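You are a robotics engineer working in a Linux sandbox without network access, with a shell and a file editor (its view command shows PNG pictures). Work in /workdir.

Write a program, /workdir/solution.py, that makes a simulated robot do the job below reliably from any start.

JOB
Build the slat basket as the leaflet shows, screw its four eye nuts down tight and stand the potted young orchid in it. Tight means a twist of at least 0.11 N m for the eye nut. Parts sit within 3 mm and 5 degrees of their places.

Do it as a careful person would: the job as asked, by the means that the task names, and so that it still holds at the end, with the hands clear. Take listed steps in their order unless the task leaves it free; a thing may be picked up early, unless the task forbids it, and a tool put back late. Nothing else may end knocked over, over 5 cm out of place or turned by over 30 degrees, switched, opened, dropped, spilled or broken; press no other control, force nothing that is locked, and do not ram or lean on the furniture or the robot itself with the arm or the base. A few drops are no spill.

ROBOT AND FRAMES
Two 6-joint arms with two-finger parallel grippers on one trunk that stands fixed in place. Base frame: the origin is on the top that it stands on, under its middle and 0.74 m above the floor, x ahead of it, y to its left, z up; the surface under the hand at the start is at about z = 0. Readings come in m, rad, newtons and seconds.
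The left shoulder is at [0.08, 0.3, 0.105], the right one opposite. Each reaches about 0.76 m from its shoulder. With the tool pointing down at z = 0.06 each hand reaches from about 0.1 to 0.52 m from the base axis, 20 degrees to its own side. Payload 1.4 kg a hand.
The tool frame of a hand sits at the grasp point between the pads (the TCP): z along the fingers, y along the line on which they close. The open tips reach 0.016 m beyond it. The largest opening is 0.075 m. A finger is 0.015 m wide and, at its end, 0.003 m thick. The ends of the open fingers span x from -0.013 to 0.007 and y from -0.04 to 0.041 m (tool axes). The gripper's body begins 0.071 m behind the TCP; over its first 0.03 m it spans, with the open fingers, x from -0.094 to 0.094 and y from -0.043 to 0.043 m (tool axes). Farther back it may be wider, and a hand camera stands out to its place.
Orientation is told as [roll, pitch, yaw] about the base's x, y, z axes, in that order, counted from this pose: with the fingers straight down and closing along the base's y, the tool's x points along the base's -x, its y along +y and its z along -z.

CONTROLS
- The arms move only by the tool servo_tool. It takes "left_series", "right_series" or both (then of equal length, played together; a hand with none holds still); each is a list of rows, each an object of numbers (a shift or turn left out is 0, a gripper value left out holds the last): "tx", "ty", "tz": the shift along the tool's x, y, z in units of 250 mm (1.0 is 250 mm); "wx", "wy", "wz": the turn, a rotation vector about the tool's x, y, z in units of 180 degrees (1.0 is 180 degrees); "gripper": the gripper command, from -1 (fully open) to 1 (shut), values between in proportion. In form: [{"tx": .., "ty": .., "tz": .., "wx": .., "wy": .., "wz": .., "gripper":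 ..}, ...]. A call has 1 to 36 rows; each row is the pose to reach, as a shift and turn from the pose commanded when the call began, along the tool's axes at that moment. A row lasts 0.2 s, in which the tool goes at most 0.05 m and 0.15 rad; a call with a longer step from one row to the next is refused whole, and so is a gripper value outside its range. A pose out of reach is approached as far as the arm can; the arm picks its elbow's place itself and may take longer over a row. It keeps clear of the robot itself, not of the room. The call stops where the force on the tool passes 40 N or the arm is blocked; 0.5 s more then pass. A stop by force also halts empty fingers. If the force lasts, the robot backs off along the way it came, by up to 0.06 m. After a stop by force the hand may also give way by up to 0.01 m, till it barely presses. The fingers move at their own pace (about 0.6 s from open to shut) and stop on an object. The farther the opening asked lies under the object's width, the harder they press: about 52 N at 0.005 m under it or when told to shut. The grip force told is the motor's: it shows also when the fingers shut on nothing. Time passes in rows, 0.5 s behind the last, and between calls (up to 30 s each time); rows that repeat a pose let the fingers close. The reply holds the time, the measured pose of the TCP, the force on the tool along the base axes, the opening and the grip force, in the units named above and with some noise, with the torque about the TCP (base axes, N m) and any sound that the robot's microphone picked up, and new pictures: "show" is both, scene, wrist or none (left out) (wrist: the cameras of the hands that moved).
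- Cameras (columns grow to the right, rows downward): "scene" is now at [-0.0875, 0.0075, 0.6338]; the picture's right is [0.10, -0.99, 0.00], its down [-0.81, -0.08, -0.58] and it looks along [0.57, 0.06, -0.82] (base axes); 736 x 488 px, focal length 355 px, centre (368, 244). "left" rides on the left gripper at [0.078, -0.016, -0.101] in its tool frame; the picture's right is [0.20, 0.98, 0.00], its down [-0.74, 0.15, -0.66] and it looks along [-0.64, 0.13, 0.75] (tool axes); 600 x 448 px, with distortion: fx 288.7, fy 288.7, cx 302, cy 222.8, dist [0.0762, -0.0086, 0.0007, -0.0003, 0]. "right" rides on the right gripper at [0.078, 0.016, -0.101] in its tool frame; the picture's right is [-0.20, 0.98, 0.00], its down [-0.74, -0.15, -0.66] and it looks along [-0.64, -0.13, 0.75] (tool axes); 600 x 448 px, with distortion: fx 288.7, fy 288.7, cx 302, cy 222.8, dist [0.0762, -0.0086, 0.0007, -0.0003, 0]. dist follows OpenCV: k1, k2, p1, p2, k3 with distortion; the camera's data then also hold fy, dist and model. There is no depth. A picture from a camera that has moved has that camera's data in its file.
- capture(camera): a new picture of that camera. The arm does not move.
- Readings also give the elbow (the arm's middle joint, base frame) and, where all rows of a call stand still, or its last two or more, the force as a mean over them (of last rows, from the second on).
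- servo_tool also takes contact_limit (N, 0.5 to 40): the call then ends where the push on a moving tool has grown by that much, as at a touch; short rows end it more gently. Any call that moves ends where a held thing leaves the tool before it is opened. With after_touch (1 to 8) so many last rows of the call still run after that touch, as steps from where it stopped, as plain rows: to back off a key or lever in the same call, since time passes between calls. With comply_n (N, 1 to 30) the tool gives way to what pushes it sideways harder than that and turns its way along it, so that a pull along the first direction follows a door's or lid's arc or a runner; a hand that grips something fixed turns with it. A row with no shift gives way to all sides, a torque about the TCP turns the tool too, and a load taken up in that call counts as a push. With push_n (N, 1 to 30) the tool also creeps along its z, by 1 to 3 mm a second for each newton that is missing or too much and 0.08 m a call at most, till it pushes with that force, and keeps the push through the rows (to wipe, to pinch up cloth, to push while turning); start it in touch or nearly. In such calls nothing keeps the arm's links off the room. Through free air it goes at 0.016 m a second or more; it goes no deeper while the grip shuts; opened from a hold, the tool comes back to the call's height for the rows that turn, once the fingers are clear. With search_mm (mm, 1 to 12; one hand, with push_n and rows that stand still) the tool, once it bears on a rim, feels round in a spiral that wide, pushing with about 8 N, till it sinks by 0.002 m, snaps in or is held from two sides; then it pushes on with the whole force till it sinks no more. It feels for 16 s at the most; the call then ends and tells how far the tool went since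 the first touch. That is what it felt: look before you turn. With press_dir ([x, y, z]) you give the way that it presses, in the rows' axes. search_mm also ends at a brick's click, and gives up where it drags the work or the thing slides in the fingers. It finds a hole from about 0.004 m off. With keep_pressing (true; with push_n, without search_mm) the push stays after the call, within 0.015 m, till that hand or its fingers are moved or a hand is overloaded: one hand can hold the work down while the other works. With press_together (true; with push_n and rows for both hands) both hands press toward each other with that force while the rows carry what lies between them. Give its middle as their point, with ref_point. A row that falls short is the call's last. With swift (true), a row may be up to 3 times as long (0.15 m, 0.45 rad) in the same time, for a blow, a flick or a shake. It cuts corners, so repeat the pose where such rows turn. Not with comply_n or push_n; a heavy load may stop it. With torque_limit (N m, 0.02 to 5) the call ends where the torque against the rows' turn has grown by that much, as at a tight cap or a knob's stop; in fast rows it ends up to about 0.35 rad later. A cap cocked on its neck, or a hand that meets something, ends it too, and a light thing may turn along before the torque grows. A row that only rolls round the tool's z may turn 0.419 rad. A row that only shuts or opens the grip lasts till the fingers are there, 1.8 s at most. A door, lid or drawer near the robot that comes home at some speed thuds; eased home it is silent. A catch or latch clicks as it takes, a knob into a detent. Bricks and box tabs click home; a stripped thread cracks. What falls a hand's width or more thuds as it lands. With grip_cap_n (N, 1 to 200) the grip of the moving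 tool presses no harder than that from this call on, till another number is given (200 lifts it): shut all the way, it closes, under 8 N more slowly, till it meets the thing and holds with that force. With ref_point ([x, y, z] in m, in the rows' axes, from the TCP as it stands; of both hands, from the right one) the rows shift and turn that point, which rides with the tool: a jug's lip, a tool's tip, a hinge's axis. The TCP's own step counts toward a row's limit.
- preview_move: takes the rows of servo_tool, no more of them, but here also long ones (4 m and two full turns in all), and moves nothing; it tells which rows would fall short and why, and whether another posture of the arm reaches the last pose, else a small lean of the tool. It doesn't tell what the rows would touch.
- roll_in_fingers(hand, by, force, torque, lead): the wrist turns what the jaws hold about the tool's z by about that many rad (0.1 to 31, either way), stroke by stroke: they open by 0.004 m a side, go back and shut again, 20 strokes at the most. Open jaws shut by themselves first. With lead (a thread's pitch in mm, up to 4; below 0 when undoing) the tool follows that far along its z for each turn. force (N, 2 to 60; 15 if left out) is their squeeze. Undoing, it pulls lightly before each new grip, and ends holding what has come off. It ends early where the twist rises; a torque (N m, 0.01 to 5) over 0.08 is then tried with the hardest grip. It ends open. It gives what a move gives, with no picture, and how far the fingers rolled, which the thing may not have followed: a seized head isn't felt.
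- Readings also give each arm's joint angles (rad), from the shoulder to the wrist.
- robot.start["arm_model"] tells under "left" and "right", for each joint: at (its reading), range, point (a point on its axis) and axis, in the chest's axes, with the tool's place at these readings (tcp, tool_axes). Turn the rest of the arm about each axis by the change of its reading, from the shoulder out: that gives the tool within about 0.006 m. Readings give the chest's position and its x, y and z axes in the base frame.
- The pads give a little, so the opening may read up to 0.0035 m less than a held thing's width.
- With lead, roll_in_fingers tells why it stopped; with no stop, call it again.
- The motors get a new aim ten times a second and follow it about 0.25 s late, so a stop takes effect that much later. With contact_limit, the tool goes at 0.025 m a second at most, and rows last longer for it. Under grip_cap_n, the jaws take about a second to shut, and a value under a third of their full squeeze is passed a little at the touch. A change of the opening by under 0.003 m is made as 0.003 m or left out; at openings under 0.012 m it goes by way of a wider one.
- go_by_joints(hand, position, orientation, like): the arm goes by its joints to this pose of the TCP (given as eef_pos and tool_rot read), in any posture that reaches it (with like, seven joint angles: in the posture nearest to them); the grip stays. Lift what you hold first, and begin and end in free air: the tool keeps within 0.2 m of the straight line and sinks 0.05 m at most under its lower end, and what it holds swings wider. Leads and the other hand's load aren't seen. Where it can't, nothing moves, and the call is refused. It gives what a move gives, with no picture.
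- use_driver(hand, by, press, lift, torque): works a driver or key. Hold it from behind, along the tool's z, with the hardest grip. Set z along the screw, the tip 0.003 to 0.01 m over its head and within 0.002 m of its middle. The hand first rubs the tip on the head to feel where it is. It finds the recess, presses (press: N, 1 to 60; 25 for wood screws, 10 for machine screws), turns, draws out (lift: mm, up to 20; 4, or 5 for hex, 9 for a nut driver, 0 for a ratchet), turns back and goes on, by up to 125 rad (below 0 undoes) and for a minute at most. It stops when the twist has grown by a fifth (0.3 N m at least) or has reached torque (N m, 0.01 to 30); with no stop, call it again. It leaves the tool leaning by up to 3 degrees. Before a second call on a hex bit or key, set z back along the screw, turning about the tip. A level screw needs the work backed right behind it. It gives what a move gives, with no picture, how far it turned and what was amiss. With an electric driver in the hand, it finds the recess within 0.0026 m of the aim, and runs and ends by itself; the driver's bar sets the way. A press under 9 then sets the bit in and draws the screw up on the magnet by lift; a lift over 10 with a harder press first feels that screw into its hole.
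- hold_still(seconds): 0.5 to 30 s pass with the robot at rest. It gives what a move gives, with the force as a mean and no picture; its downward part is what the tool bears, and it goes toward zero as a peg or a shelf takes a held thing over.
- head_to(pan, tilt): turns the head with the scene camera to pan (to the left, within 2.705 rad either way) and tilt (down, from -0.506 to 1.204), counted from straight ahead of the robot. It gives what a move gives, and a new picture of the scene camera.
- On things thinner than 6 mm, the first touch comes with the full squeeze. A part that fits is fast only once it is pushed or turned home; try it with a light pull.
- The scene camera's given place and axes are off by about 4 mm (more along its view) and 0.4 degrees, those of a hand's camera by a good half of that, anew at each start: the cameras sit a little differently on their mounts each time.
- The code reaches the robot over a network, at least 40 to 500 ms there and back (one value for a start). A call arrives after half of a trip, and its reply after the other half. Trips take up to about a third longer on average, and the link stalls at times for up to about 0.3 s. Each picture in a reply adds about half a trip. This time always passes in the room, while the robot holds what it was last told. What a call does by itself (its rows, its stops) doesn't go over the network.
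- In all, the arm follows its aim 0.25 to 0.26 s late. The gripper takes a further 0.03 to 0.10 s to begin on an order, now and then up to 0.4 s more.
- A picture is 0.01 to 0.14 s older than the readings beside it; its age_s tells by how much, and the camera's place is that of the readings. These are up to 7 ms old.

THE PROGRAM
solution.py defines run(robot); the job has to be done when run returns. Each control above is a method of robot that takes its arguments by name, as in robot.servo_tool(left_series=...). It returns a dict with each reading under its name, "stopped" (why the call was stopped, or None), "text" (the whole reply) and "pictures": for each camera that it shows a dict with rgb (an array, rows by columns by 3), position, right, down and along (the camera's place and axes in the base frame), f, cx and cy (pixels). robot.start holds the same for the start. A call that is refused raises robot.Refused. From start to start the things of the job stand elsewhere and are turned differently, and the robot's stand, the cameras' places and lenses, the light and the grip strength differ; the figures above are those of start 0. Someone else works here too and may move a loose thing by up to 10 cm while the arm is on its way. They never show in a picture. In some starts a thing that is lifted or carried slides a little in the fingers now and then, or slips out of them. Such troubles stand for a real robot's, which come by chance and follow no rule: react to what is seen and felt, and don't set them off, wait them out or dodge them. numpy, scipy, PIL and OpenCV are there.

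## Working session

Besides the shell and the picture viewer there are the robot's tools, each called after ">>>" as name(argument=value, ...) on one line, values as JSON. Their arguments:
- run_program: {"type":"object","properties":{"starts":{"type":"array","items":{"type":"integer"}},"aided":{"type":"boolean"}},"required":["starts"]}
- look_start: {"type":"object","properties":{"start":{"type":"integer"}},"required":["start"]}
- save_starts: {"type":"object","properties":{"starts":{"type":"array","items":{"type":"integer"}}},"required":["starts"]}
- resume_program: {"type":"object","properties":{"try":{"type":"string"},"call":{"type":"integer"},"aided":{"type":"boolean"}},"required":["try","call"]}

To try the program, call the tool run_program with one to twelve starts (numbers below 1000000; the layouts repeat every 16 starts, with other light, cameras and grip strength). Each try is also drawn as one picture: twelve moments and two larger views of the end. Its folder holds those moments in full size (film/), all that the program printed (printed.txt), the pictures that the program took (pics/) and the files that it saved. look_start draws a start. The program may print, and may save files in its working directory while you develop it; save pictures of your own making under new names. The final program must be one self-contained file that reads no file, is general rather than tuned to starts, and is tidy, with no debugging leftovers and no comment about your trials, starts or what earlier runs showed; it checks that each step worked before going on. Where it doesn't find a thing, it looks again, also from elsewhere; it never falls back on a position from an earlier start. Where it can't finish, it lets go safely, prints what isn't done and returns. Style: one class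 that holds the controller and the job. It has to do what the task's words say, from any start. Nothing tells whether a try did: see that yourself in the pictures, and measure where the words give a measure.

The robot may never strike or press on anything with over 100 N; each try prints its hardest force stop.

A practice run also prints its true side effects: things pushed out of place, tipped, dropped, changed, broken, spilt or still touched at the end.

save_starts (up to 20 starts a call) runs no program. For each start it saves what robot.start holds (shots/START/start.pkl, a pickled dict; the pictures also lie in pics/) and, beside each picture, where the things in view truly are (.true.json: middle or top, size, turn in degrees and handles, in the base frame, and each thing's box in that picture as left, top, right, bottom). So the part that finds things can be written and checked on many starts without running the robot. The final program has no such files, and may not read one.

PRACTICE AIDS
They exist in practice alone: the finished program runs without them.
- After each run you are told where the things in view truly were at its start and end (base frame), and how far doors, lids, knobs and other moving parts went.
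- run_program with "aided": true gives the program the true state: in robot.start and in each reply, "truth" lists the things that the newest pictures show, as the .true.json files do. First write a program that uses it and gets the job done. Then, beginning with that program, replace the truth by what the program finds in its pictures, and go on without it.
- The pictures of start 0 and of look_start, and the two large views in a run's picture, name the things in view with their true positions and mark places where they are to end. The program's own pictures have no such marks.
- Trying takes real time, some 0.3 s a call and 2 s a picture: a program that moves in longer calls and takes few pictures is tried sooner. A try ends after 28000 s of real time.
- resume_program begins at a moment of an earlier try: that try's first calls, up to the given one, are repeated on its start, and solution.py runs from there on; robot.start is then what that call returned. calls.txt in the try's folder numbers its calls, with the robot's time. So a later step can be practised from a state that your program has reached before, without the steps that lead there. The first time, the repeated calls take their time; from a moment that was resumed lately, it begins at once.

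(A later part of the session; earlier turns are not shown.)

```bash
cd /workdir; cat src/_head.py src/a_geometry.py src/a_kit.py
```

```text
"""Build the slat basket, screw its eye nuts down and stand the orchid in it."""
import itertools
from types import SimpleNamespace

import cv2
import numpy as np
from numpy.linalg import inv, norm
from scipy.optimize import least_squares
from scipy.spatial.transform import Rotation

# The kit, in metres.
LENGTH, WIDTH, LAYER = 0.134, 0.016, 0.015
SPAN, ROD_TOP, FLOOR_TOP, STACK_TOP = 0.104, 0.097, 0.03, 0.09
RODS = np.array([(-1, -1), (-1, 1), (1, 1), (1, -1)]) * SPAN / 2
COLLAR, COLLAR_HEIGHT = 0.0173, 0.0083
EYE_HEIGHT, EYE_RADIUS, EYE_WIRE = 0.0226, 0.01055, 0.00245
POT_FOOT, POT_MOUTH, POT_RIM, POT_HEIGHT, ORCHID_HEIGHT = 0.0219, 0.0246, 0.0269, 0.072, 0.12
NOTHING, PALE, DARK, BRASS, GREEN, ANY = range(6)

EYE = np.eye(3)
UP = EYE[2]
DOWN = np.diag([-1.0, 1.0, -1.0])  # the tool pointing down and closing along y
BALL = np.array(list(itertools.product((-0.7, 0.7), repeat=3)) + [*EYE, *-EYE])
SKIN = 0.0002  # shapes hide what lies this far inside their surface
EDGE_NOISE = 0.6  # pixels
FOUND = 1.45  # the least merit, out of 2, of a thing that is found anew

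# Maps of the table top, seen from above.
CELL = 0.004
GRID = np.stack(np.meshgrid(np.arange(-0.3, 0.9, CELL), np.arange(-0.9, 0.9, CELL), [0.0], indexing='ij'), -1)[:, :, 0]
MARGINS = {0.003: 60, 0.01: 7, 0.024: 1}  # the cost of coming this close to something

# The hands, in the tool's frame: what they hide from their camera, and what they may bump with.
HANDS = ('left', 'right')
WIDEST, TIP = 0.075, 0.0165
FINGER = np.array([(0.006, 0, TIP), (0.006, 0.003, TIP), (-0.003, 0, TIP), (-0.003, 0.003, TIP),
                   (0.007, 0.006, -0.012), (-0.03, 0, -0.014), (0.007, 0.025, -0.05), (0.007, 0.025, -0.075),
                   (0.007, 0, -0.075), (-0.07, 0, -0.055), (-0.07, 0.025, -0.06), (-0.07, 0, -0.075)])
RAIL = np.array(list(itertools.product((-0.08, 0.007), (-0.05, 0.05), (-0.062, -0.1))))
FINGER_EDGES = np.vstack([np.linspace((-0.008, 0.002, TIP), (-0.096, 0.012, -0.0527), 7),
                          np.linspace((0.008, 0.002, TIP), (0.008, 0.02, -0.0527), 4)])
PALM = np.array([*itertools.product((-0.096, -0.045, 0.01), (-0.05, 0, 0.05), (-0.066,)),
                 *itertools.product((0.07, 0.1015), (-0.03, 0, 0.03), (-0.1085,)),
                 (0.04, 0, -0.1), (0.115, 0, -0.135), (-0.096, 0, -0.11), (-0.096, 0, -0.18), (0.01, 0, -0.18)])
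PARKED = np.array([0, -0.5, 1.25, 0.9, 0, 0])

# How far an arm may be from its readings: joint zeros, sag, camera mount (standard deviations),
# and the play of its joints from one pose to the next.
ERROR_SIZES = np.r_[[0.02] * 3, [0.04] * 3, [0.03] * 4, [0.004] * 3, [0.0016] * 3]
PLAY = np.array([0.0025, 0.001, 0.001, 0.002, 0.002, 0.002])

BLOCKED = 45  # a cost from which on something is hit
DETOUR = 6  # the cost of setting a part down on the way to grip it anew
PATIENCE = 14  # so many steps in a row may bring the job no further
STIFFNESS = 4000  # N for each m that the aim lies beyond what the tool touches, at most
PUSH = 26  # N with which a hand bears on a nut
SEATED, TIGHT = 0.13, 0.2  # twists in N m as read: from which a nut is down, and up to which it is turned on


class Setback(Exception):
    """A step went wrong; the program looks round anew and tries again."""
# ---------------------------------------------------------------- poses

def turn(vector):
    """Rotation matrix (or a stack of them) of a rotation vector."""
    return Rotation.from_rotvec(vector).as_matrix()


def rotvec(matrix):
    return Rotation.from_matrix(matrix).as_rotvec()


def about(axis, angle):
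    """Rotation about the x, y or z axis (0, 1, 2); the angle may be an array."""
    angle = np.asarray(angle, float)
    i, j = (axis + 1) % 3, (axis + 2) % 3
    matrix = np.zeros(angle.shape + (3, 3))
    matrix[..., axis, axis] = 1
    matrix[..., i, i] = matrix[..., j, j] = np.cos(angle)
    matrix[..., j, i] = np.sin(angle)
    matrix[..., i, j] = -np.sin(angle)
    return matrix


def frame(rotation=EYE, origin=(0, 0, 0)):
    """4 x 4 pose (or a stack of them)."""
    rotation, origin = np.asarray(rotation, float), np.asarray(origin, float)
    pose = np.zeros(np.broadcast_shapes(rotation.shape[:-2], origin.shape[:-1]) + (4, 4))
    pose[..., :3, :3], pose[..., :3, 3], pose[..., 3, 3] = rotation, origin, 1
    return pose


def flat(x, y, yaw=0.0, z=0.0):
    """Level pose; the arguments may be arrays."""
    return frame(about(2, yaw), np.stack(np.broadcast_arrays(x, y, z), axis=-1))


def grounded(pose):
    """The level pose on the table under this one."""
    return flat(*pose[:2, 3], yaw_of(pose))


def yaw_of(pose):
    return np.arctan2(pose[1, 0], pose[0, 0])


def wrap(angle, period=2 * np.pi):
    return (angle + period / 2) % period - period / 2


def unit(vectors):
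    return vectors / np.maximum(norm(vectors, axis=-1, keepdims=True), 1e-12)


def place(pose, points):
    """Points given in a frame, in the frame's parent."""
    return np.asarray(points) @ np.swapaxes(pose[..., :3, :3], -1, -2) + (
        pose[..., None, :3, 3] if pose.ndim > 2 else pose[:3, 3])


def nudge(pose, step):
    """The pose turned about its own origin by step[:3] and shifted by step[3:] (base axes)."""
    step = np.asarray(step, float)
    return frame(turn(step[..., :3]) @ pose[:3, :3], pose[:3, 3] + step[..., 3:])


def offset(pose, target):
    """The step that nudges the pose onto the target."""
    return np.r_[rotvec(target[:3, :3] @ pose[:3, :3].T), target[:3, 3] - pose[:3, 3]]


def raised(pose, height):
    return flat(0, 0, 0, height) @ pose


def apart(first, second):
    """Distance along the table between two poses."""
    return norm(first[..., :2, 3] - second[..., :2, 3], axis=-1)


def spread(tilt, yaw, side, height):
    """Covariance of a step, from its standard deviations."""
    return np.diag(np.square([tilt, tilt, yaw, side, side, height]))


# ---------------------------------------------------------------- arms

def arm_geometry(start, hand):
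    """Link vectors and joint ranges of an arm, with the same signs for both arms."""
    model = start['arm_model'][hand]
    used = [0, 1, 3, 4, 5, 6]
    axes = np.array(model['axis'])[used]
    sign = np.sign([axes[0, 2], 1, 1, 1, axes[4, 0], axes[5, 2]])
    zero = np.array([0, 0, 0, 0, np.pi / 2, 0])
    at = (np.array(model['at'])[used] - zero) * sign
    limits = np.sort((np.array(model['range'])[used] - zero[:, None]) * sign[:, None], axis=1)
    chest = np.array(start['chest position'])
    points = np.array(model['point'])[used] + chest
    wrist = points[5] + axes[5] * np.dot(points[4] - points[5], axes[5])
    base = points[0] * [1, 1, 0]
    chain = (np.array([points[1], points[2], points[3], wrist]) - base) @ about(2, at[0])
    pitch = np.cumsum(at[1:4])
    links = [chain[0]] + [(chain[i + 1] - chain[i]) @ about(1, pitch[i]) for i in range(3)]
    tool = np.array(model['tool_axes']) @ (np.array(model['tcp']) + chest - wrist)
    return SimpleNamespace(base=base, links=np.array(links) * [1, 0, 1], tool=tool, ranges=limits, limits=limits)


def forward(arm, angles):
    """Tool pose and the places of shoulder, elbow, forearm's end and wrist."""
    angles = np.asarray(angles, float)
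    swing = about(2, angles[..., 0])
    pitch = np.cumsum(angles[..., 1:4], axis=-1)
    points = [arm.base + swing @ arm.links[0]]
    for i in range(3):
        points.append(points[-1] + swing @ about(1, pitch[..., i]) @ arm.links[i + 1])
    rotation = (swing @ about(1, pitch[..., 2] - np.pi) @ about(0, angles[..., 4])
                @ about(2, angles[..., 5]) @ DOWN)
    return frame(rotation, points[-1] + rotation @ arm.tool), np.stack(points, axis=-2)


def inverse(arm, pose):
    """Joint angles (elbow up) and their least distance from a limit; below 0 out of reach."""
    rotation = pose[..., :3, :3]
    wrist = pose[..., :3, 3] - rotation @ arm.tool - arm.base
    swing = np.arctan2(wrist[..., 1], wrist[..., 0])
    rest = about(2, -swing) @ rotation @ DOWN
    lean = -np.arcsin(np.clip(rest[..., 1, 2], -1, 1))
    roll = np.arctan2(rest[..., 1, 0], rest[..., 1, 1])
    pitch = np.arctan2(rest[..., 0, 2], rest[..., 2, 2]) + np.pi
    shoulder, upper, fore, last = arm.links[:, 0] + 1j * arm.links[:, 2]
    span = np.hypot(wrist[..., 0], wrist[..., 1]) + 1j * wrist[..., 2] - shoulder - last * np.exp(-1j * pitch)
    cosine = (abs(span) ** 2 - abs(upper) ** 2 - abs(fore) ** 2) / (2 * abs(upper) * abs(fore))
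    bend = np.arccos(np.clip(cosine, -1, 1))
    elbow = wrap(bend + np.angle(fore / upper) - np.pi / 2) + np.pi / 2
    lift = -np.angle(span / (upper + fore * np.exp(-1j * elbow)))
    angles = np.stack([swing, lift, elbow, wrap(pitch - lift - elbow), lean, roll], axis=-1)
    margin = np.minimum(angles - arm.limits[:, 0], arm.limits[:, 1] - angles).min(axis=-1)
    return angles, np.where(abs(cosine) < 0.95, margin, -1.0)


def true_angles(arm, angles, errors):
    """Where the joints are when the motors read these angles: zero errors and sag under weight."""
    tool, points = forward(arm, angles)
    hand = tool[..., :3, 3] - tool[..., :3, :3] @ arm.tool * 0.7
    outward = about(2, angles[..., 0])[..., :, 0]
    levers = np.einsum('...ij,...j->...i', hand[..., None, :] - points[..., :3, :], outward)
    true = angles + errors[:6]
    true[..., 1:4] += errors[6:9] * (levers - [0.3, 0.25, 0.0])
    true[..., 4] -= errors[9] * np.sin(angles[..., 4])
    return true


def camera_pose(arm, angles, errors):
    mount = nudge(arm.mount, errors[10:16])
    return forward(arm, true_angles(arm, angles, errors))[0] @ mount


# ---------------------------------------------------------------- shapes

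def solid(boxes=(), drums=(), hoops=(), circles=()):
    """A shape of boxes (middle, half size, colour), upright drums (x, y, bottom, top, radius, colour)
    and hoops in the x-z plane (height, radius, wire radius, colour). Level circles (x, y, z, radius,
    facing up or down, with a wall or painted) mark its round edges."""
    shape = SimpleNamespace(boxes=[(np.array(c, float), np.array(h, float), k) for c, h, k in boxes],
                            drums=list(drums), beads=[], pieces=[])
    edges, wires = [np.zeros((0, 12))], [np.zeros((0, 7))]
    for middle, half, _ in shape.boxes:
        steps = [np.linspace(-size, size, 2 + int(size / 0.015)) for size in half]
        shape.pieces.append(middle + list(itertools.product(*steps)))
        for a in range(3):
            b, c = (a + 1) % 3, (a + 2) % 3
            along = np.linspace(-1, 1, max(3, round(half[a] / 0.003))) * (half[a] - 0.003)
            for first, second in itertools.product((EYE[b], -EYE[b]), (EYE[c], -EYE[c])):
                points = middle + (first + second) * half + along[:, None] * EYE[a]
                edges.append(np.c_[points, np.tile(np.r_[EYE[a], first, second], (len(along), 1))])
    for x, y, z, radius, face, wall in circles:
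        ring = about(2, np.linspace(0, 2 * np.pi, 12 + int(radius / 0.0006), endpoint=False))
        edges.append(np.c_[[x, y, z] + radius * ring[:, :, 0], ring[:, :, 1],
                           np.tile(face * UP, (len(ring), 1)), ring[:, :, 0] * wall])
    octagon = about(2, np.arange(8) * np.pi / 4)[:, :, 0]
    for x, y, low, high, radius, colour in drums:
        shape.pieces.append(np.vstack([[x, y, z] + radius * octagon for z in (low, high)]))
        if colour != ANY:
            heights = np.linspace(low + 0.001, high - 0.001, max(4, round((high - low) / 0.003)))
            wires.append([[x, y, z, 0, 0, 1, radius] for z in heights])
    for height, radius, wire, colour in hoops:
        ring = about(1, np.linspace(0, 2 * np.pi, 40, endpoint=False))
        centres = height * UP + radius * ring[:, :, 0]
        wires.append(np.c_[centres, ring[:, :, 2], np.full(len(ring), wire)])
        shape.beads.append((centres, wire, colour))
        shape.pieces.append(np.vstack([(centres + wire * (ring[:, :, 0] + side * EYE[1]))[::5] for side in (-1, 1)]))
    shape.edges, shape.wires = np.vstack(edges), np.vstack(wires)
    return shape


def cast(shape, eye, points):
    """For the rays from the eye through the points: how far each gets (1 at its point), and the
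    colour that it meets."""
    rays = points - eye
    rays = np.where(abs(rays) < 1e-9, 1e-9, rays)
    reach, colours = np.full(len(rays), np.inf), np.full(len(rays), NOTHING)

    def meet(enter, leave, colour):
        nearer = (enter < leave) & (enter > 0) & (enter < reach)
        reach[nearer], colours[nearer] = enter[nearer], colour

    for middle, half, colour in shape.boxes:
        ends = np.array([middle - half + SKIN - eye, middle + half - SKIN - eye])[:, None] / rays
        meet(ends.min(0).max(1), ends.max(0).min(1), colour)
    for x, y, low, high, radius, colour in shape.drums:
        to_axis, square = np.array([x, y]) - eye[:2], (rays[:, :2] ** 2).sum(1)
        nearest = rays[:, :2] @ to_axis / square
        half = np.sqrt(np.maximum(nearest ** 2 - (to_axis @ to_axis - (radius - SKIN) ** 2) / square, 0))
        ends = np.array([[low + SKIN - eye[2]], [high - SKIN - eye[2]]]) / rays[:, 2]
        meet(np.maximum(nearest - half, ends.min(0)), np.minimum(nearest + half, ends.max(0)), colour)
    for centres, radius, colour in shape.beads:
        square = (rays ** 2).sum(1)[:, None]
        nearest = rays @ (centres - eye).T / square
        half = nearest ** 2 - (((centres - eye) ** 2).sum(1) - (radius - SKIN) ** 2) / square
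        meet(np.where(half > 0, nearest - np.sqrt(abs(half)), np.inf).min(1), np.inf, colour)
    return reach, colours


def outline(shape, eye):
    """Points and tangents of the edges and contours that can be seen from the eye."""
    points, tangents, first, second = np.split(shape.edges, 4, axis=1)
    sight = unit(eye - points)
    facing = np.array([(sight * first).sum(1), (sight * second).sum(1)])
    least = np.where(second.any(1), facing.min(0), facing[0] - 0.15)
    keep = (facing.max(0) > 0) & ((least > 0.15) | (least < 0) & second.any(1))
    centres, along, radius = shape.wires[:, :3], shape.wires[:, 3:6], shape.wires[:, 6:]
    across = np.cross(along, eye - centres)
    aside = radius / np.maximum(norm(across, axis=1, keepdims=True), radius)
    side, toward = unit(across) * np.sqrt(1 - aside ** 2), np.cross(unit(across), along) * aside
    points = np.vstack([points[keep], centres + radius * (toward + side), centres + radius * (toward - side)])
    tangents = np.vstack([tangents[keep], along, along])
    seen = cast(shape, eye, points)[0] > 0.998
    return points[seen], tangents[seen]
# ---------------------------------------------------------------- the kit

def slat_shape(colour):
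    holes = [(side * SPAN / 2, 0, face * LAYER / 2, 0.003, face, 0) for side in (-1, 1) for face in (-1, 1)]
    return solid([((0, 0, 0), (LENGTH / 2, WIDTH / 2, LAYER / 2), colour)], circles=holes)


def layer_colour(layer):
    return PALE if layer % 2 else DARK


def layer_kind(layer):
    return 'pale slat' if layer % 2 else 'dark slat'


def seat_pose(layer, side):
    """Where a slat belongs, in the floor's frame; layer 0 lies on the floor's boards."""
    z = FLOOR_TOP + (layer + 0.5) * LAYER
    return flat(0, side * SPAN / 2, 0, z) if layer % 2 else flat(side * SPAN / 2, 0, np.pi / 2, z)


def basket_shape(seats=(), nuts=()):
    """The floor with its rods, with slats in the given seats and nuts on the given rods."""
    half = np.array([LENGTH, WIDTH, LAYER]) / 2
    boxes = [((0, i * SPAN / 4, FLOOR_TOP - LAYER / 2), half, PALE) for i in range(-2, 3)]
    for layer, side in [(-2, -1), (-2, 1), *seats]:
        boxes.append((seat_pose(layer, side)[:3, 3], half if layer % 2 else half[[1, 0, 2]], layer_colour(layer)))
    drums = [(x, y, FLOOR_TOP, ROD_TOP - 0.002, 0.0024, BRASS) for x, y in RODS]
    eye, top = EYE_RADIUS + EYE_WIRE, STACK_TOP + COLLAR_HEIGHT
    for x, y in RODS[list(nuts)]:
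        drums += [(x, y, STACK_TOP, top, COLLAR / 2, BRASS), (x, y, top, STACK_TOP + EYE_HEIGHT + eye, eye, ANY)]
    return solid(boxes, drums)


def ways_in(kind, seats, nuts):
    """The ways in which the next part of a kind can go into a basket that has these seats and rods
    filled: for each the place it fills, and poses (in the floor's frame) that it has to pass."""
    if kind == 'orchid':
        return [(None, flat(0, 0, yaw, [FLOOR_TOP, 0.135])) for yaw in np.arange(0, 2 * np.pi, np.pi / 12)]
    if kind == 'nut':
        return [(rod, flat(*RODS[rod], yaw - np.linspace(0, np.pi + 0.4, 5), [ROD_TOP + 0.008] + 4 * [ROD_TOP]))
                for rod in range(4) if rod not in nuts for yaw in np.arange(0, 2 * np.pi, np.pi / 12)]
    empty = [seat for seat in itertools.product(range(4), (-1, 1)) if seat not in seats and layer_kind(seat[0]) == kind]
    return [(seat, flat(0, 0, 0, [0, ROD_TOP + 0.017 - seat_pose(*seat)[2, 3]]) @ seat_pose(*seat) @ flat(0, 0, flip))
            for seat in empty if seat[0] == empty[0][0] for flip in (0, np.pi)]


def nut_shape():
    return solid(drums=[(0, 0, 0, COLLAR_HEIGHT, COLLAR / 2, BRASS)], hoops=[(EYE_HEIGHT, EYE_RADIUS, EYE_WIRE, BRASS)],
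                 circles=[(0, 0, 0, COLLAR / 2, -1, 1), (0, 0, COLLAR_HEIGHT, COLLAR / 2, 1, 1), (0, 0, 0, 0.0037, -1, 0)])


def pot_shape():
    """A tapered pot, in slices, with a plant of no particular look on top."""
    wall = [(0, 0, z, z + 0.006, POT_FOOT + 0.054 * (z + 0.003), DARK) for z in np.arange(10) * 0.006]
    top = [(0, 0, 0.06, POT_HEIGHT, POT_RIM, DARK), (0, 0, 0.06, POT_HEIGHT + 0.0001, POT_MOUTH, ANY),
           (0, 0, POT_HEIGHT, ORCHID_HEIGHT, 0.018, ANY)]
    pot = solid(drums=wall + top, circles=[(0, 0, 0, POT_FOOT + 0.0002, -1, 1), (0, 0, POT_HEIGHT, POT_MOUTH, 1, 0)])
    pot.pieces = [*pot.pieces[:-1:5], pot.pieces[-1] * [1.9, 1.9, 1.04]]  # with room for its leaves and flowers
    return pot


def grips(at, yaws, tilts, leans=(0,), pad=lambda tilt: (0, 0, TIP), corner=0.0):
    """Tool poses that put a point of the pads at a point of a thing, each with how awkward it is.
    A tilt (degrees) is about the closing line and lowers the camera; a lean is about the tool's x.
    With a corner, they keep the fingers' lowest corner at that point's height."""
    poses, costs = [], []
    for yaw, tilt, lean in itertools.product(np.radians(yaws), np.radians(tilts), np.radians(leans)):
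        rotation = about(2, yaw) @ about(1, -tilt) @ about(0, lean) @ DOWN
        lift = corner * (abs(np.sin(tilt)) + 2.5 * abs(np.sin(lean)))
        poses.append(frame(rotation, at + lift * UP - rotation @ pad(tilt)))
        costs.append(0.3 * abs(tilt) + 3 * abs(lean))
    return np.array(poses), np.array(costs)


def gripped(form, held):
    """How a thing sits in the tool's frame once the fingers have shut on it: midway between them,
    and square to them if it has flat faces."""
    rotation = held[:3, :3]
    if form.square:
        face = rotation[:, abs(rotation[1]).argmax()]
        rotation = turn(np.cross(face * np.sign(face[1]), EYE[1])) @ rotation
    return frame(rotation, place(held, form.middle) * [1, 0, 1] - rotation @ form.middle)


def make_form(kind, shape, rest, grip_sets, **traits):
    """A way in which a part rests on the table. Its foot is the level frame under it; rest and
    grips are given in that frame. Only the first set of grips is fit for the part's next step."""
    poses, costs = (np.concatenate([grip_set[k] for grip_set in grip_sets]) for k in (0, 1))
    traits = {'becomes': None, 'square': True, 'touch': False, 'middle': (0, 0, 0), 'squeeze': 200, **traits}
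    form = SimpleNamespace(kind=kind, shape=shape, rest=rest, grips=inv(rest) @ poses, costs=costs,
                           fit=np.arange(len(poses)) < len(grip_sets[0][0]), **traits)
    form.holds = np.array([gripped(form, inv(grip)) for grip in form.grips])
    return form


def slat_forms(kind, colour):
    """A slat with its holes upright, and one on its side, which is let go tipped past its corner."""
    def across(tilts, leans):
        return grips((0, 0, 0.0025), (0, 180), tilts, leans, corner=0.008)

    traits = dict(colour=colour, opening=0.036, width=WIDTH, hovers=(0.035,), period=np.pi,
                  play=(0.002, 0.03, 0.01, 0.003, 0.001, 0.002), patch=(LENGTH / 2, WIDTH / 2), level=0.01)
    awkward = across((-25, 30, 42), (0, -8, 8, -15, 15))
    level = make_form(kind, slat_shape(colour), flat(0, 0, 0, LAYER / 2),
                      [across((0, 10, 20), (0, -8, 8, -15, 15)), awkward], **traits)
    tipped = frame(about(0, np.radians([35, 145])), (0, 0, 0.0115))
    on_side = make_form(kind, level.shape, frame(about(0, np.pi / 2), (0, 0, WIDTH / 2)),
                        [across((0, 10, 20), (0, -8, 8)), awkward], release=tipped, becomes=level, **traits)
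    return [level, on_side]


def nut_forms():
    """A standing nut is gripped by the faces of its eye. A lying one is gripped by the edges of its
    eye with the hand tilted, so that it can be set down nearly upright and left to settle."""
    def by_edges(yaws, tilts, leans=(0,)):
        return grips((0, -0.0042, 0.005), yaws, tilts, leans, lambda tilt: (0.005 * np.clip(tilt / 0.6, -1, 1), 0, 0.0135))

    def by_faces(tilts):
        return grips(EYE_HEIGHT * UP, (0, 180), tilts, pad=lambda tilt: (0, 0, 0.007))

    traits = dict(colour=BRASS, middle=EYE_HEIGHT * UP, patch=(0.009, 0.009))
    standing = make_form('nut', nut_shape(), np.eye(4), [by_faces((0,)), by_faces((-20, 20, 35))], opening=0.03,
                         width=2 * EYE_WIRE, hovers=(0.035,), period=np.pi, level=0.015,
                         play=(0.003, 0.005, 0.006, 0.0015, 0.0012, 0.0015), **traits)
    rest = frame(about(0, np.radians(103)), (0, 0, 0.006)) @ flat(0, 0, 0, -0.0183)
    tilted = [np.concatenate(both) for both in zip(by_edges((90,), (47,)), by_edges((-90,), (-33,)))]
    nearly = np.radians(17)
    lying = make_form('nut', standing.shape, rest, [tilted, by_edges((90, -90), (-20, 0, 15, 30), (0, -8, 8))],
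                      opening=0.045, width=2 * (EYE_RADIUS + EYE_WIRE), hovers=(0.03,), period=2 * np.pi, level=0.007,
                      play=(0.02, 0.02, 0.02, 0.0015, 0.001, 0.0015), square=False, touch=True, becomes=standing,
                      release=frame(about(0, [nearly]), (0, 0, COLLAR / 2 * np.sin(nearly))), **traits)
    return [standing, lying]


def pot_forms():
    def by_rim(tilts):
        return grips((0, 0, 0.066), range(0, 360, 15), tilts, pad=lambda tilt: (-0.003, 0, 0.003))

    return [make_form('orchid', pot_shape(), np.eye(4), [by_rim((18, 28)), by_rim((-15, 0, 40))], colour=DARK,
                      opening=WIDEST, width=2 * POT_RIM, hovers=(0.08, 0.03), period=0, square=False, level=0.03,
                      middle=(0, 0, 0.066), play=(0.015, 0.03, 0.001, 0.003, 0.001, 0.002),
                      patch=(0.016, 0.016), squeeze=30)]


FORMS = {'orchid': pot_forms(), 'dark slat': slat_forms('dark slat', DARK),
         'pale slat': slat_forms('pale slat', PALE), 'nut': nut_forms()}
COUNTS = {'orchid': 1, 'dark slat': 4, 'pale slat': 4, 'nut': 4}
BUILT = basket_shape(list(itertools.product(range(4), (-1, 1))), range(4))
FLOOR = make_form('floor', basket_shape(), np.eye(4), [grips((0, 0, 0.019), (0, 180), (0, 10, 20, 30), (0, -6, 6), corner=0.008)],
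                  colour=PALE, opening=0.022, width=WIDTH, hovers=(0.09, 0.022), period=np.pi, level=FLOOR_TOP,
                  middle=(0, 0, 0.0225), play=(0.01, 0.03, 0.005, 0.003, 0.001, 0.002), patch=(LENGTH / 2, LENGTH / 2))
```

```bash
cd /workdir; cat src/b_vision.py
```

```text
# ---------------------------------------------------------------- pictures

def picture_pose(picture):
    axes = np.array([picture['right'], picture['down'], picture['along']]).T
    return frame(Rotation.from_matrix(axes).as_matrix(), picture['position'])


def make_view(picture, pose):
    """A picture prepared for matching, with the camera's pose and lens."""
    rgb = np.asarray(picture['rgb'], np.float32)
    return SimpleNamespace(
        pose=pose, focal=np.array([picture['f'], picture.get('fy', picture['f'])]),
        centre=np.array([picture['cx'], picture['cy']]), lens=np.array(picture.get('dist', np.zeros(5)), float),
        rgb=rgb, tones=cv2.GaussianBlur(16 * np.sqrt(rgb), (0, 0), 0.7), colours=colour_maps(rgb),
        open=np.ones(rgb.shape[:2], np.uint8), hand=None)


def colour_maps(rgb):
    """For each part colour, how well each pixel matches it (0 to 1), judged against the green top."""
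    logs = np.log(cv2.GaussianBlur(rgb, (0, 0), 0.8) + 6)
    red, yellow = logs[..., 0] - logs[..., 1], logs[..., 1] - logs[..., 2]
    top = (red < np.percentile(red, 25)) & (logs[..., 1] > 3.3)
    if top.any():
        red, yellow = red - np.median(red[top]), yellow - np.median(yellow[top])

    def above(values, limit, softness):
        return np.clip((values - limit) / softness + 0.5, 0, 1)

    warm = above(red + 0.6 * yellow, 0.27, 0.1)
    brass = above(yellow - 0.5 * red, 0.25, 0.12) * above(red, 0.1, 0.1)
    ruddy = above(red - yellow, 0.21, 0.1)
    maps = {NOTHING: 1 - warm, PALE: warm * (1 - ruddy) * (1 - brass), DARK: warm * ruddy, BRASS: brass,
            GREEN: above(-abs(red + 0.02), -0.1, 0.04) * above(-abs(yellow), -0.2, 0.08),
            ANY: above(red + 0.6 * yellow, 0.3, 0.55)}
    return np.stack([maps[k] for k in range(len(maps))]).astype(np.float32)


def project(view, points):
    """Pixels of points given in the base frame; far outside the picture where they are out of view."""
    local = (points - view.pose[:3, 3]) @ view.pose[:3, :3]
    depth = np.maximum(local[..., 2], 1e-3)
    x, y = np.clip(local[..., 0] / depth, -2, 2), np.clip(local[..., 1] / depth, -2, 2)
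    k1, k2, p1, p2, k3 = view.lens
    r2 = np.minimum(x * x + y * y, 3)
    gain = 1 + r2 * (k1 + r2 * (k2 + r2 * k3))
    bent = np.stack([x * gain + 2 * p1 * x * y + p2 * (r2 + 2 * x * x),
                     y * gain + p1 * (r2 + 2 * y * y) + 2 * p2 * x * y], axis=-1)
    return bent * view.focal + view.centre


def sample(image, pixels):
    if not pixels.size:
        return np.zeros(pixels.shape[:-1] + image.shape[2:], image.dtype)
    pixels = pixels.astype(np.float32)
    grid = pixels if pixels.ndim == 3 else pixels[:, None]
    values = cv2.remap(image, grid, None, cv2.INTER_LINEAR, borderMode=cv2.BORDER_CONSTANT)
    return values if pixels.ndim == 3 else values[:, 0]


def cover(view, points, margin):
    """Mark the picture as hidden behind the convex body with these corners."""
    hull = cv2.convexHull(np.round(project(view, points)).astype(np.int32))
    cv2.fillConvexPoly(view.open, hull, 0)
    cv2.polylines(view.open, [hull], True, 0, 2 * margin + 1)


def in_sight(view, points, others=()):
    """Which points lie in the picture and are hidden neither by the robot nor by the other things."""
    pixels = project(view, points)
    height, width = view.open.shape
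    seen = (pixels > 4).all(1) & (pixels < [width - 5, height - 5]).all(1) & (points[:, 2] > -0.02)
    seen &= sample(view.open, pixels) > 0
    for shape, pose in others:
        back = inv(pose)
        eye, local = place(back, view.pose[:3, 3]), place(back, points)
        for shift in 0.0015 * np.vstack([view.pose[:3, :2].T, -view.pose[:3, :2].T]) @ pose[:3, :3]:
            seen &= cast(shape, eye, local + shift)[0] > 1
    return seen


def probes(view, shape, pose, others=()):
    """Points (in the shape's frame) just either side of its edges, with the colour due there."""
    eye = place(inv(pose), view.pose[:3, 3])
    points, tangents = outline(shape, eye)
    reach = np.maximum(0.0018, 1.6 * norm(points - eye, axis=1, keepdims=True) / view.focal[0])
    side = unit(np.cross(tangents, points - eye)) * reach
    points = np.vstack([points + side, points - side])
    points = points[in_sight(view, place(pose, points), others)]
    colours = cast(shape, eye, points)[1]
    for other, where in others:
        behind = cast(other, place(inv(where), view.pose[:3, 3]), place(inv(where) @ pose, points))[1]
        colours = np.where(colours == NOTHING, behind, colours)
    return points[colours != ANY], colours[colours != ANY]


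def colour_match(view, points, colours, poses):
    """For each pose, the mean over the due colours of how well the picture shows them."""
    pixels = project(view, place(poses, points))
    seen = sample(view.open, pixels)
    kinds = [k for k in np.unique(colours) if (colours == k).sum() > 3]
    weights = np.sqrt([(colours == k).sum() for k in kinds])
    scores = [np.where(seen[:, colours == k], sample(view.colours[k], pixels[:, colours == k]), 0.4).mean(1)
              for k in kinds]
    return weights @ np.array(scores) / weights.sum() if kinds else np.zeros(len(poses))


def rough_poses(view, shape, guess, covariance, others, rng):
    """A few poses near the guess at which the shape's colours match the picture best."""
    points, colours = probes(view, shape, guess, others)
    if len(points) < 20:
        return []
    few = rng.permutation(len(points))[:300]
    points, colours = points[few], colours[few]
    root = np.linalg.cholesky(covariance)

    def merit(draws):
        return colour_match(view, points, colours, nudge(guess, draws @ root.T)) - 0.002 * (draws ** 2).sum(1)

    draws = 1.3 * rng.normal(size=(1200, 6))
    draws = draws[np.argsort(-merit(draws))[:60]]
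    spots = project(view, place(nudge(guess, draws @ root.T), points[:20]))
    found, left = [], np.ones(len(draws), bool)
    while left.any() and len(found) < 3:
        best = np.argmax(left)
        left &= norm(spots - spots[best], axis=2).mean(1) > 6
        draw = draws[best]
        for size in (0.5, 0.3, 0.2, 0.1):
            near = draw + size * rng.normal(size=(120, 6)) * (np.arange(120) > 0)[:, None]
            draw = near[np.argmax(merit(near))]
        found.append(nudge(guess, root @ draw))
    return found


def find_edges(view, pixels, normals, radius):
    """Along each normal, the distance to the clearest colour step nearby and its strength."""
    steps = np.arange(-radius - 1, radius + 1.01, 0.5)
    line = pixels[:, None] + steps[None, :, None] * normals[:, None]
    along = (normals[:, ::-1] * [-1, 1])[:, None]
    profile = sum(sample(view.tones, line + k * along) for k in (-1, 0, 1)) / 3
    slope, steps = norm(profile[:, 2:] - profile[:, :-2], axis=2), steps[1:-1]
    peaks = (slope[:, 1:-1] >= slope[:, :-2]) & (slope[:, 1:-1] >= slope[:, 2:])
    merit = peaks * np.sqrt(slope[:, 1:-1]) * np.exp(-0.5 * (steps[1:-1] / radius) ** 2)
    rows, best = np.arange(len(pixels)), merit.argmax(1) + 1
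    before, at, after = slope[rows, best - 1], slope[rows, best], slope[rows, best + 1]
    fine = 0.25 * (before - after) / np.minimum(before - 2 * at + after, -1e-6)
    return steps[best] + np.clip(fine, -0.5, 0.5), at * peaks.any(1)


def refine(view, shape, pose, guess, covariance, others=(), radii=(5, 4, 3, 2, 2, 1.5, 1.5)):
    """Pull the shape's edges onto those of the picture, starting from the pose."""
    prior = inv(covariance)
    for radius in radii:
        points, tangents = outline(shape, place(inv(pose), view.pose[:3, 3]))
        points, tangents = place(pose, points), tangents @ pose[:3, :3].T
        seen = in_sight(view, points, others) & ((points[:, 2] > 0.004) | (not shape.boxes))
        if seen.sum() < 15:
            return None
        points, tangents = points[seen], tangents[seen]
        pixels = project(view, points)
        slopes = np.stack([project(view, points + 1e-5 * axis) - pixels for axis in EYE], axis=2) / 1e-5
        normals = unit(np.einsum('nij,nj->ni', slopes, tangents)[:, ::-1] * [1, -1])
        gaps, strength = find_edges(view, pixels, normals, radius)
        push = np.einsum('ni,nij->nj', normals, slopes)
        rows = np.c_[np.cross(points - pose[:3, 3], push), push]
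        trust = np.clip((strength - 1.5) / 6, 0, 1) / EDGE_NOISE ** 2
        step = np.zeros(6)
        for scale in (radius / 2, radius / 3, radius / 4):
            weights = trust / (1 + ((gaps - rows @ step) / scale) ** 2)
            information = rows.T @ (rows * weights[:, None])
            step = np.linalg.solve(information + prior, rows.T @ (weights * gaps) - prior @ offset(guess, pose))
        pose = nudge(pose, step)
    shift = offset(guess, pose)
    on_edge = (abs(gaps - rows @ step) < 0.7) & (strength > 2.5)
    colour = colour_match(view, *probes(view, shape, pose, others), pose[None])[0]
    return SimpleNamespace(pose=pose, information=information, count=len(points), edges=on_edge.mean(),
                           colour=colour, surprise=shift @ prior @ shift)


def locate(view, shape, guess, covariance, others=()):
    """The best fit of the shape near the guess, or None if the picture doesn't show it there."""
    def worth(fit):
        return merit(fit) - 0.002 * fit.surprise

    def fits_from(starts):
        return list(filter(None, (refine(each, shape, start, guess, covariance, others) for start in starts for each in views)))

    views = [view]
    if shape.beads:  # the glint on a brass ring hardly shows in blue
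        views.append(SimpleNamespace(**{**vars(view), 'tones': view.tones * np.float32([0.35, 0.35, 1.7])}))
    fits = fits_from([guess, *rough_poses(view, shape, guess, covariance, others, np.random.default_rng(0))])
    best = max(fits, key=worth, default=None)
    if best and best.edges < 0.9 and len(shape.boxes) == 1:  # little but its holes holds a slat lengthwise
        fits += fits_from(best.pose @ flat(np.array([-9, -6, -3, 3, 6, 9]) / 1000, 0))
    return max((fit for fit in fits if fit.edges > 0.5 and fit.colour > 0.5 and fit.surprise < 60), key=worth, default=None)


# ---------------------------------------------------------------- the table from above

def from_above(view, images, level, hidden):
    """Pictures laid out over the grid at a height, with a stand-in value where the view is blocked."""
    pixels = project(view, GRID + level * UP)
    seen = sample(view.open, pixels) > 0
    return [np.where(seen, sample(image, pixels), np.float32(hidden)) for image in images]


def cells(points):
    """Rows and columns of the grid under these points."""
    index = np.rint((points[..., :2] - GRID[0, 0, :2]) / CELL).astype(int)
    return np.clip(index[..., 0], 0, GRID.shape[0] - 1), np.clip(index[..., 1], 0, GRID.shape[1] - 1)


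def disc(radius):
    return cv2.getStructuringElement(cv2.MORPH_ELLIPSE, (2 * round(radius / CELL) + 1,) * 2)


def distances(free):
    """How far each cell is from the nearest one that isn't free."""
    return CELL * cv2.distanceTransform(free.astype(np.uint8), cv2.DIST_L2, 5)


def stamp(heights, points):
    """Raise a height map to the top of a convex body."""
    mask = np.zeros(heights.shape, np.uint8)
    cv2.fillConvexPoly(mask, cv2.convexHull(np.stack(cells(points)[::-1], axis=1).astype(np.int32)), 1)
    np.maximum(heights, mask * np.float32(points[:, 2].max()), out=heights)


def closeness(points, field):
    """For each set of points, the cost of how far it reaches into the field's margins."""
    under = cells(points)
    return sum(cost * np.clip((heights[under] - points[..., 2] - 0.003).max(-1) / 0.004, 0, 1)
               for cost, heights in zip(MARGINS.values(), field))


def sightings(view, half, colour, level, within, count):
    """Feet, the likeliest first, at which a patch of this half size shows in the colour with the
    green top round it."""
    inner, outer = from_above(view, view.colours[[colour, GREEN]], level, 0)
    spots = GRID[within & (cv2.blur(inner, (3, 3)) > 0.2)]
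    spots = spots[np.random.default_rng(0).permutation(len(spots))[:2500]]
    inner = np.maximum(inner, from_above(view, [0 * view.colours[colour]], level, 0.4)[0])
    lattice = np.array(list(itertools.product(*(np.linspace(-1, 1, 3 + int(size / 0.012)) for size in half), [0])))
    core = lattice * [*half, 0] * 0.8
    rim = lattice[abs(lattice).max(1) == 1] * np.add([*half, 0], 0.016)
    yaws = np.arange(0, np.pi, np.pi / 36) if max(half) > 0.03 else np.zeros(1)
    scores = np.array([sum(weight * image[cells(spots[:, None] + points @ about(2, yaw).T)].mean(1)
                           for weight, image, points in ((1, inner, core), (0.5, outer, rim))) for yaw in yaws])
    best, feet = scores.max(0), []
    while len(feet) < count and best.max(initial=0) > 0.6:
        foot = flat(*spots[best.argmax(), :2], yaws[scores[:, best.argmax()].argmax()])
        best[(abs(place(inv(foot), spots)[:, :2]) < np.add(half, 0.016)).all(1)] = 0
        feet.append(foot)
    return feet


def silhouette_match(view, shape, pose):
    """How well a small shape's silhouette matches the picture nearby, and its pose where it does so best."""
    eye, step, back = view.pose[:3, 3], 0.0015, inv(pose)
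    middle = place(pose, np.vstack(shape.pieces).mean(0))
    across = unit(np.cross(middle - eye, view.pose[:3, 1]))
    axes = np.array([across, unit(np.cross(middle - eye, across))]) * step
    screen = middle + np.stack(np.mgrid[-26:27, -26:27], axis=-1) @ axes
    pixels = project(view, screen)
    image = sample(view.colours[ANY], pixels) * sample(view.open, pixels)
    window = screen[8:-8, 8:-8]
    filled = np.isfinite(cast(shape, place(back, eye), place(back, window.reshape(-1, 3)))[0])
    blur = 1.1 * norm(middle - eye) / view.focal[0] / step
    template = cv2.GaussianBlur(filled.reshape(window.shape[:2]).astype(np.float32), (0, 0), blur)
    scores = cv2.matchTemplate(image, template, cv2.TM_CCOEFF_NORMED)
    ray = middle + np.subtract(np.unravel_index(scores.argmax(), scores.shape), 8) @ axes - eye
    return scores.max(), frame(EYE, eye + ray * (middle - eye)[2] / ray[2] - middle) @ pose


def holes_show(view, pose):
    """How much darker than the wood the darkest spot near the ends of a slat's upper face is; None if hidden."""
    ends = [place(pose, np.outer(side * np.linspace(0.036, 0.062, 27), EYE[0])) + LAYER / 2 * UP for side in (-1, 1)]
    light = [sample(view.rgb.sum(2), project(view, end)) + 10 for end in ends if in_sight(view, end).mean() > 0.8]
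    return max((1 - np.percentile(line[line > 10], 5) / np.median(line) for line in light), default=None)


def merit(fit):
    return fit.edges + fit.colour


def identify(view, forms, foot):
    """The part that the picture shows near this foot, in which of its forms and just where; or None."""
    if forms[0].kind == 'nut':
        found = [(*silhouette_match(view, form.shape, foot @ flat(0, 0, yaw) @ form.rest), form)
                 for form in forms for yaw in np.arange(0, form.period, np.pi / 18)]
        match, pose, form = max(found, key=lambda entry: entry[0] + 0.03 * bool(entry[2].becomes))
        score = 2 * match
    else:
        fit = locate(view, forms[0].shape, foot @ forms[0].rest, spread(0.01, 0.06, 0.006, 0.001))
        if not fit or fit.colour < 0.75:
            return None
        score, form, pose = merit(fit), forms[0], fit.pose
    return SimpleNamespace(form=form, shape=form.shape, pose=grounded(pose @ inv(form.rest)) @ form.rest, merit=score)


def fixtures(view):
    """Heights of what else stands on the table, and of the walls: whatever isn't seen to be green
    top, as high as it could be for all that the view shows."""
    green = from_above(view, [view.colours[GREEN]], 0, 0)[0] > 0.5
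    _, labels, stats, _ = cv2.connectedComponentsWithStats(cv2.erode(green.astype(np.uint8), disc(0.008)))
    large = (labels > 0) & (stats[labels, cv2.CC_STAT_AREA] > 0.01 / CELL ** 2)
    if not large.any():
        raise Setback('the table top is not in view')
    room = np.zeros(green.shape, np.float32)
    stamp(room, np.vstack([GRID[large], GRID[large] - EYE[0]]) + UP)
    room = cv2.dilate(room, disc(0.008)) > 0
    taken = (from_above(view, [view.colours[GREEN]], 0, 1)[0] < 0.5) & room & (GRID[..., 0] > 0.1)
    taken = cv2.morphologyEx(taken.astype(np.uint8), cv2.MORPH_OPEN, disc(0.008)) > 0
    heights, standing = np.zeros(green.shape, np.float32), taken
    for level in np.arange(0.01, 0.3, 0.01):
        heights[standing] = level
        standing = standing & (from_above(view, [view.colours[GREEN]], level, 0)[0] < 0.5)
    return np.where(room, np.minimum(heights, 0.03 + 2.5 * distances(taken)), np.float32(1))
```

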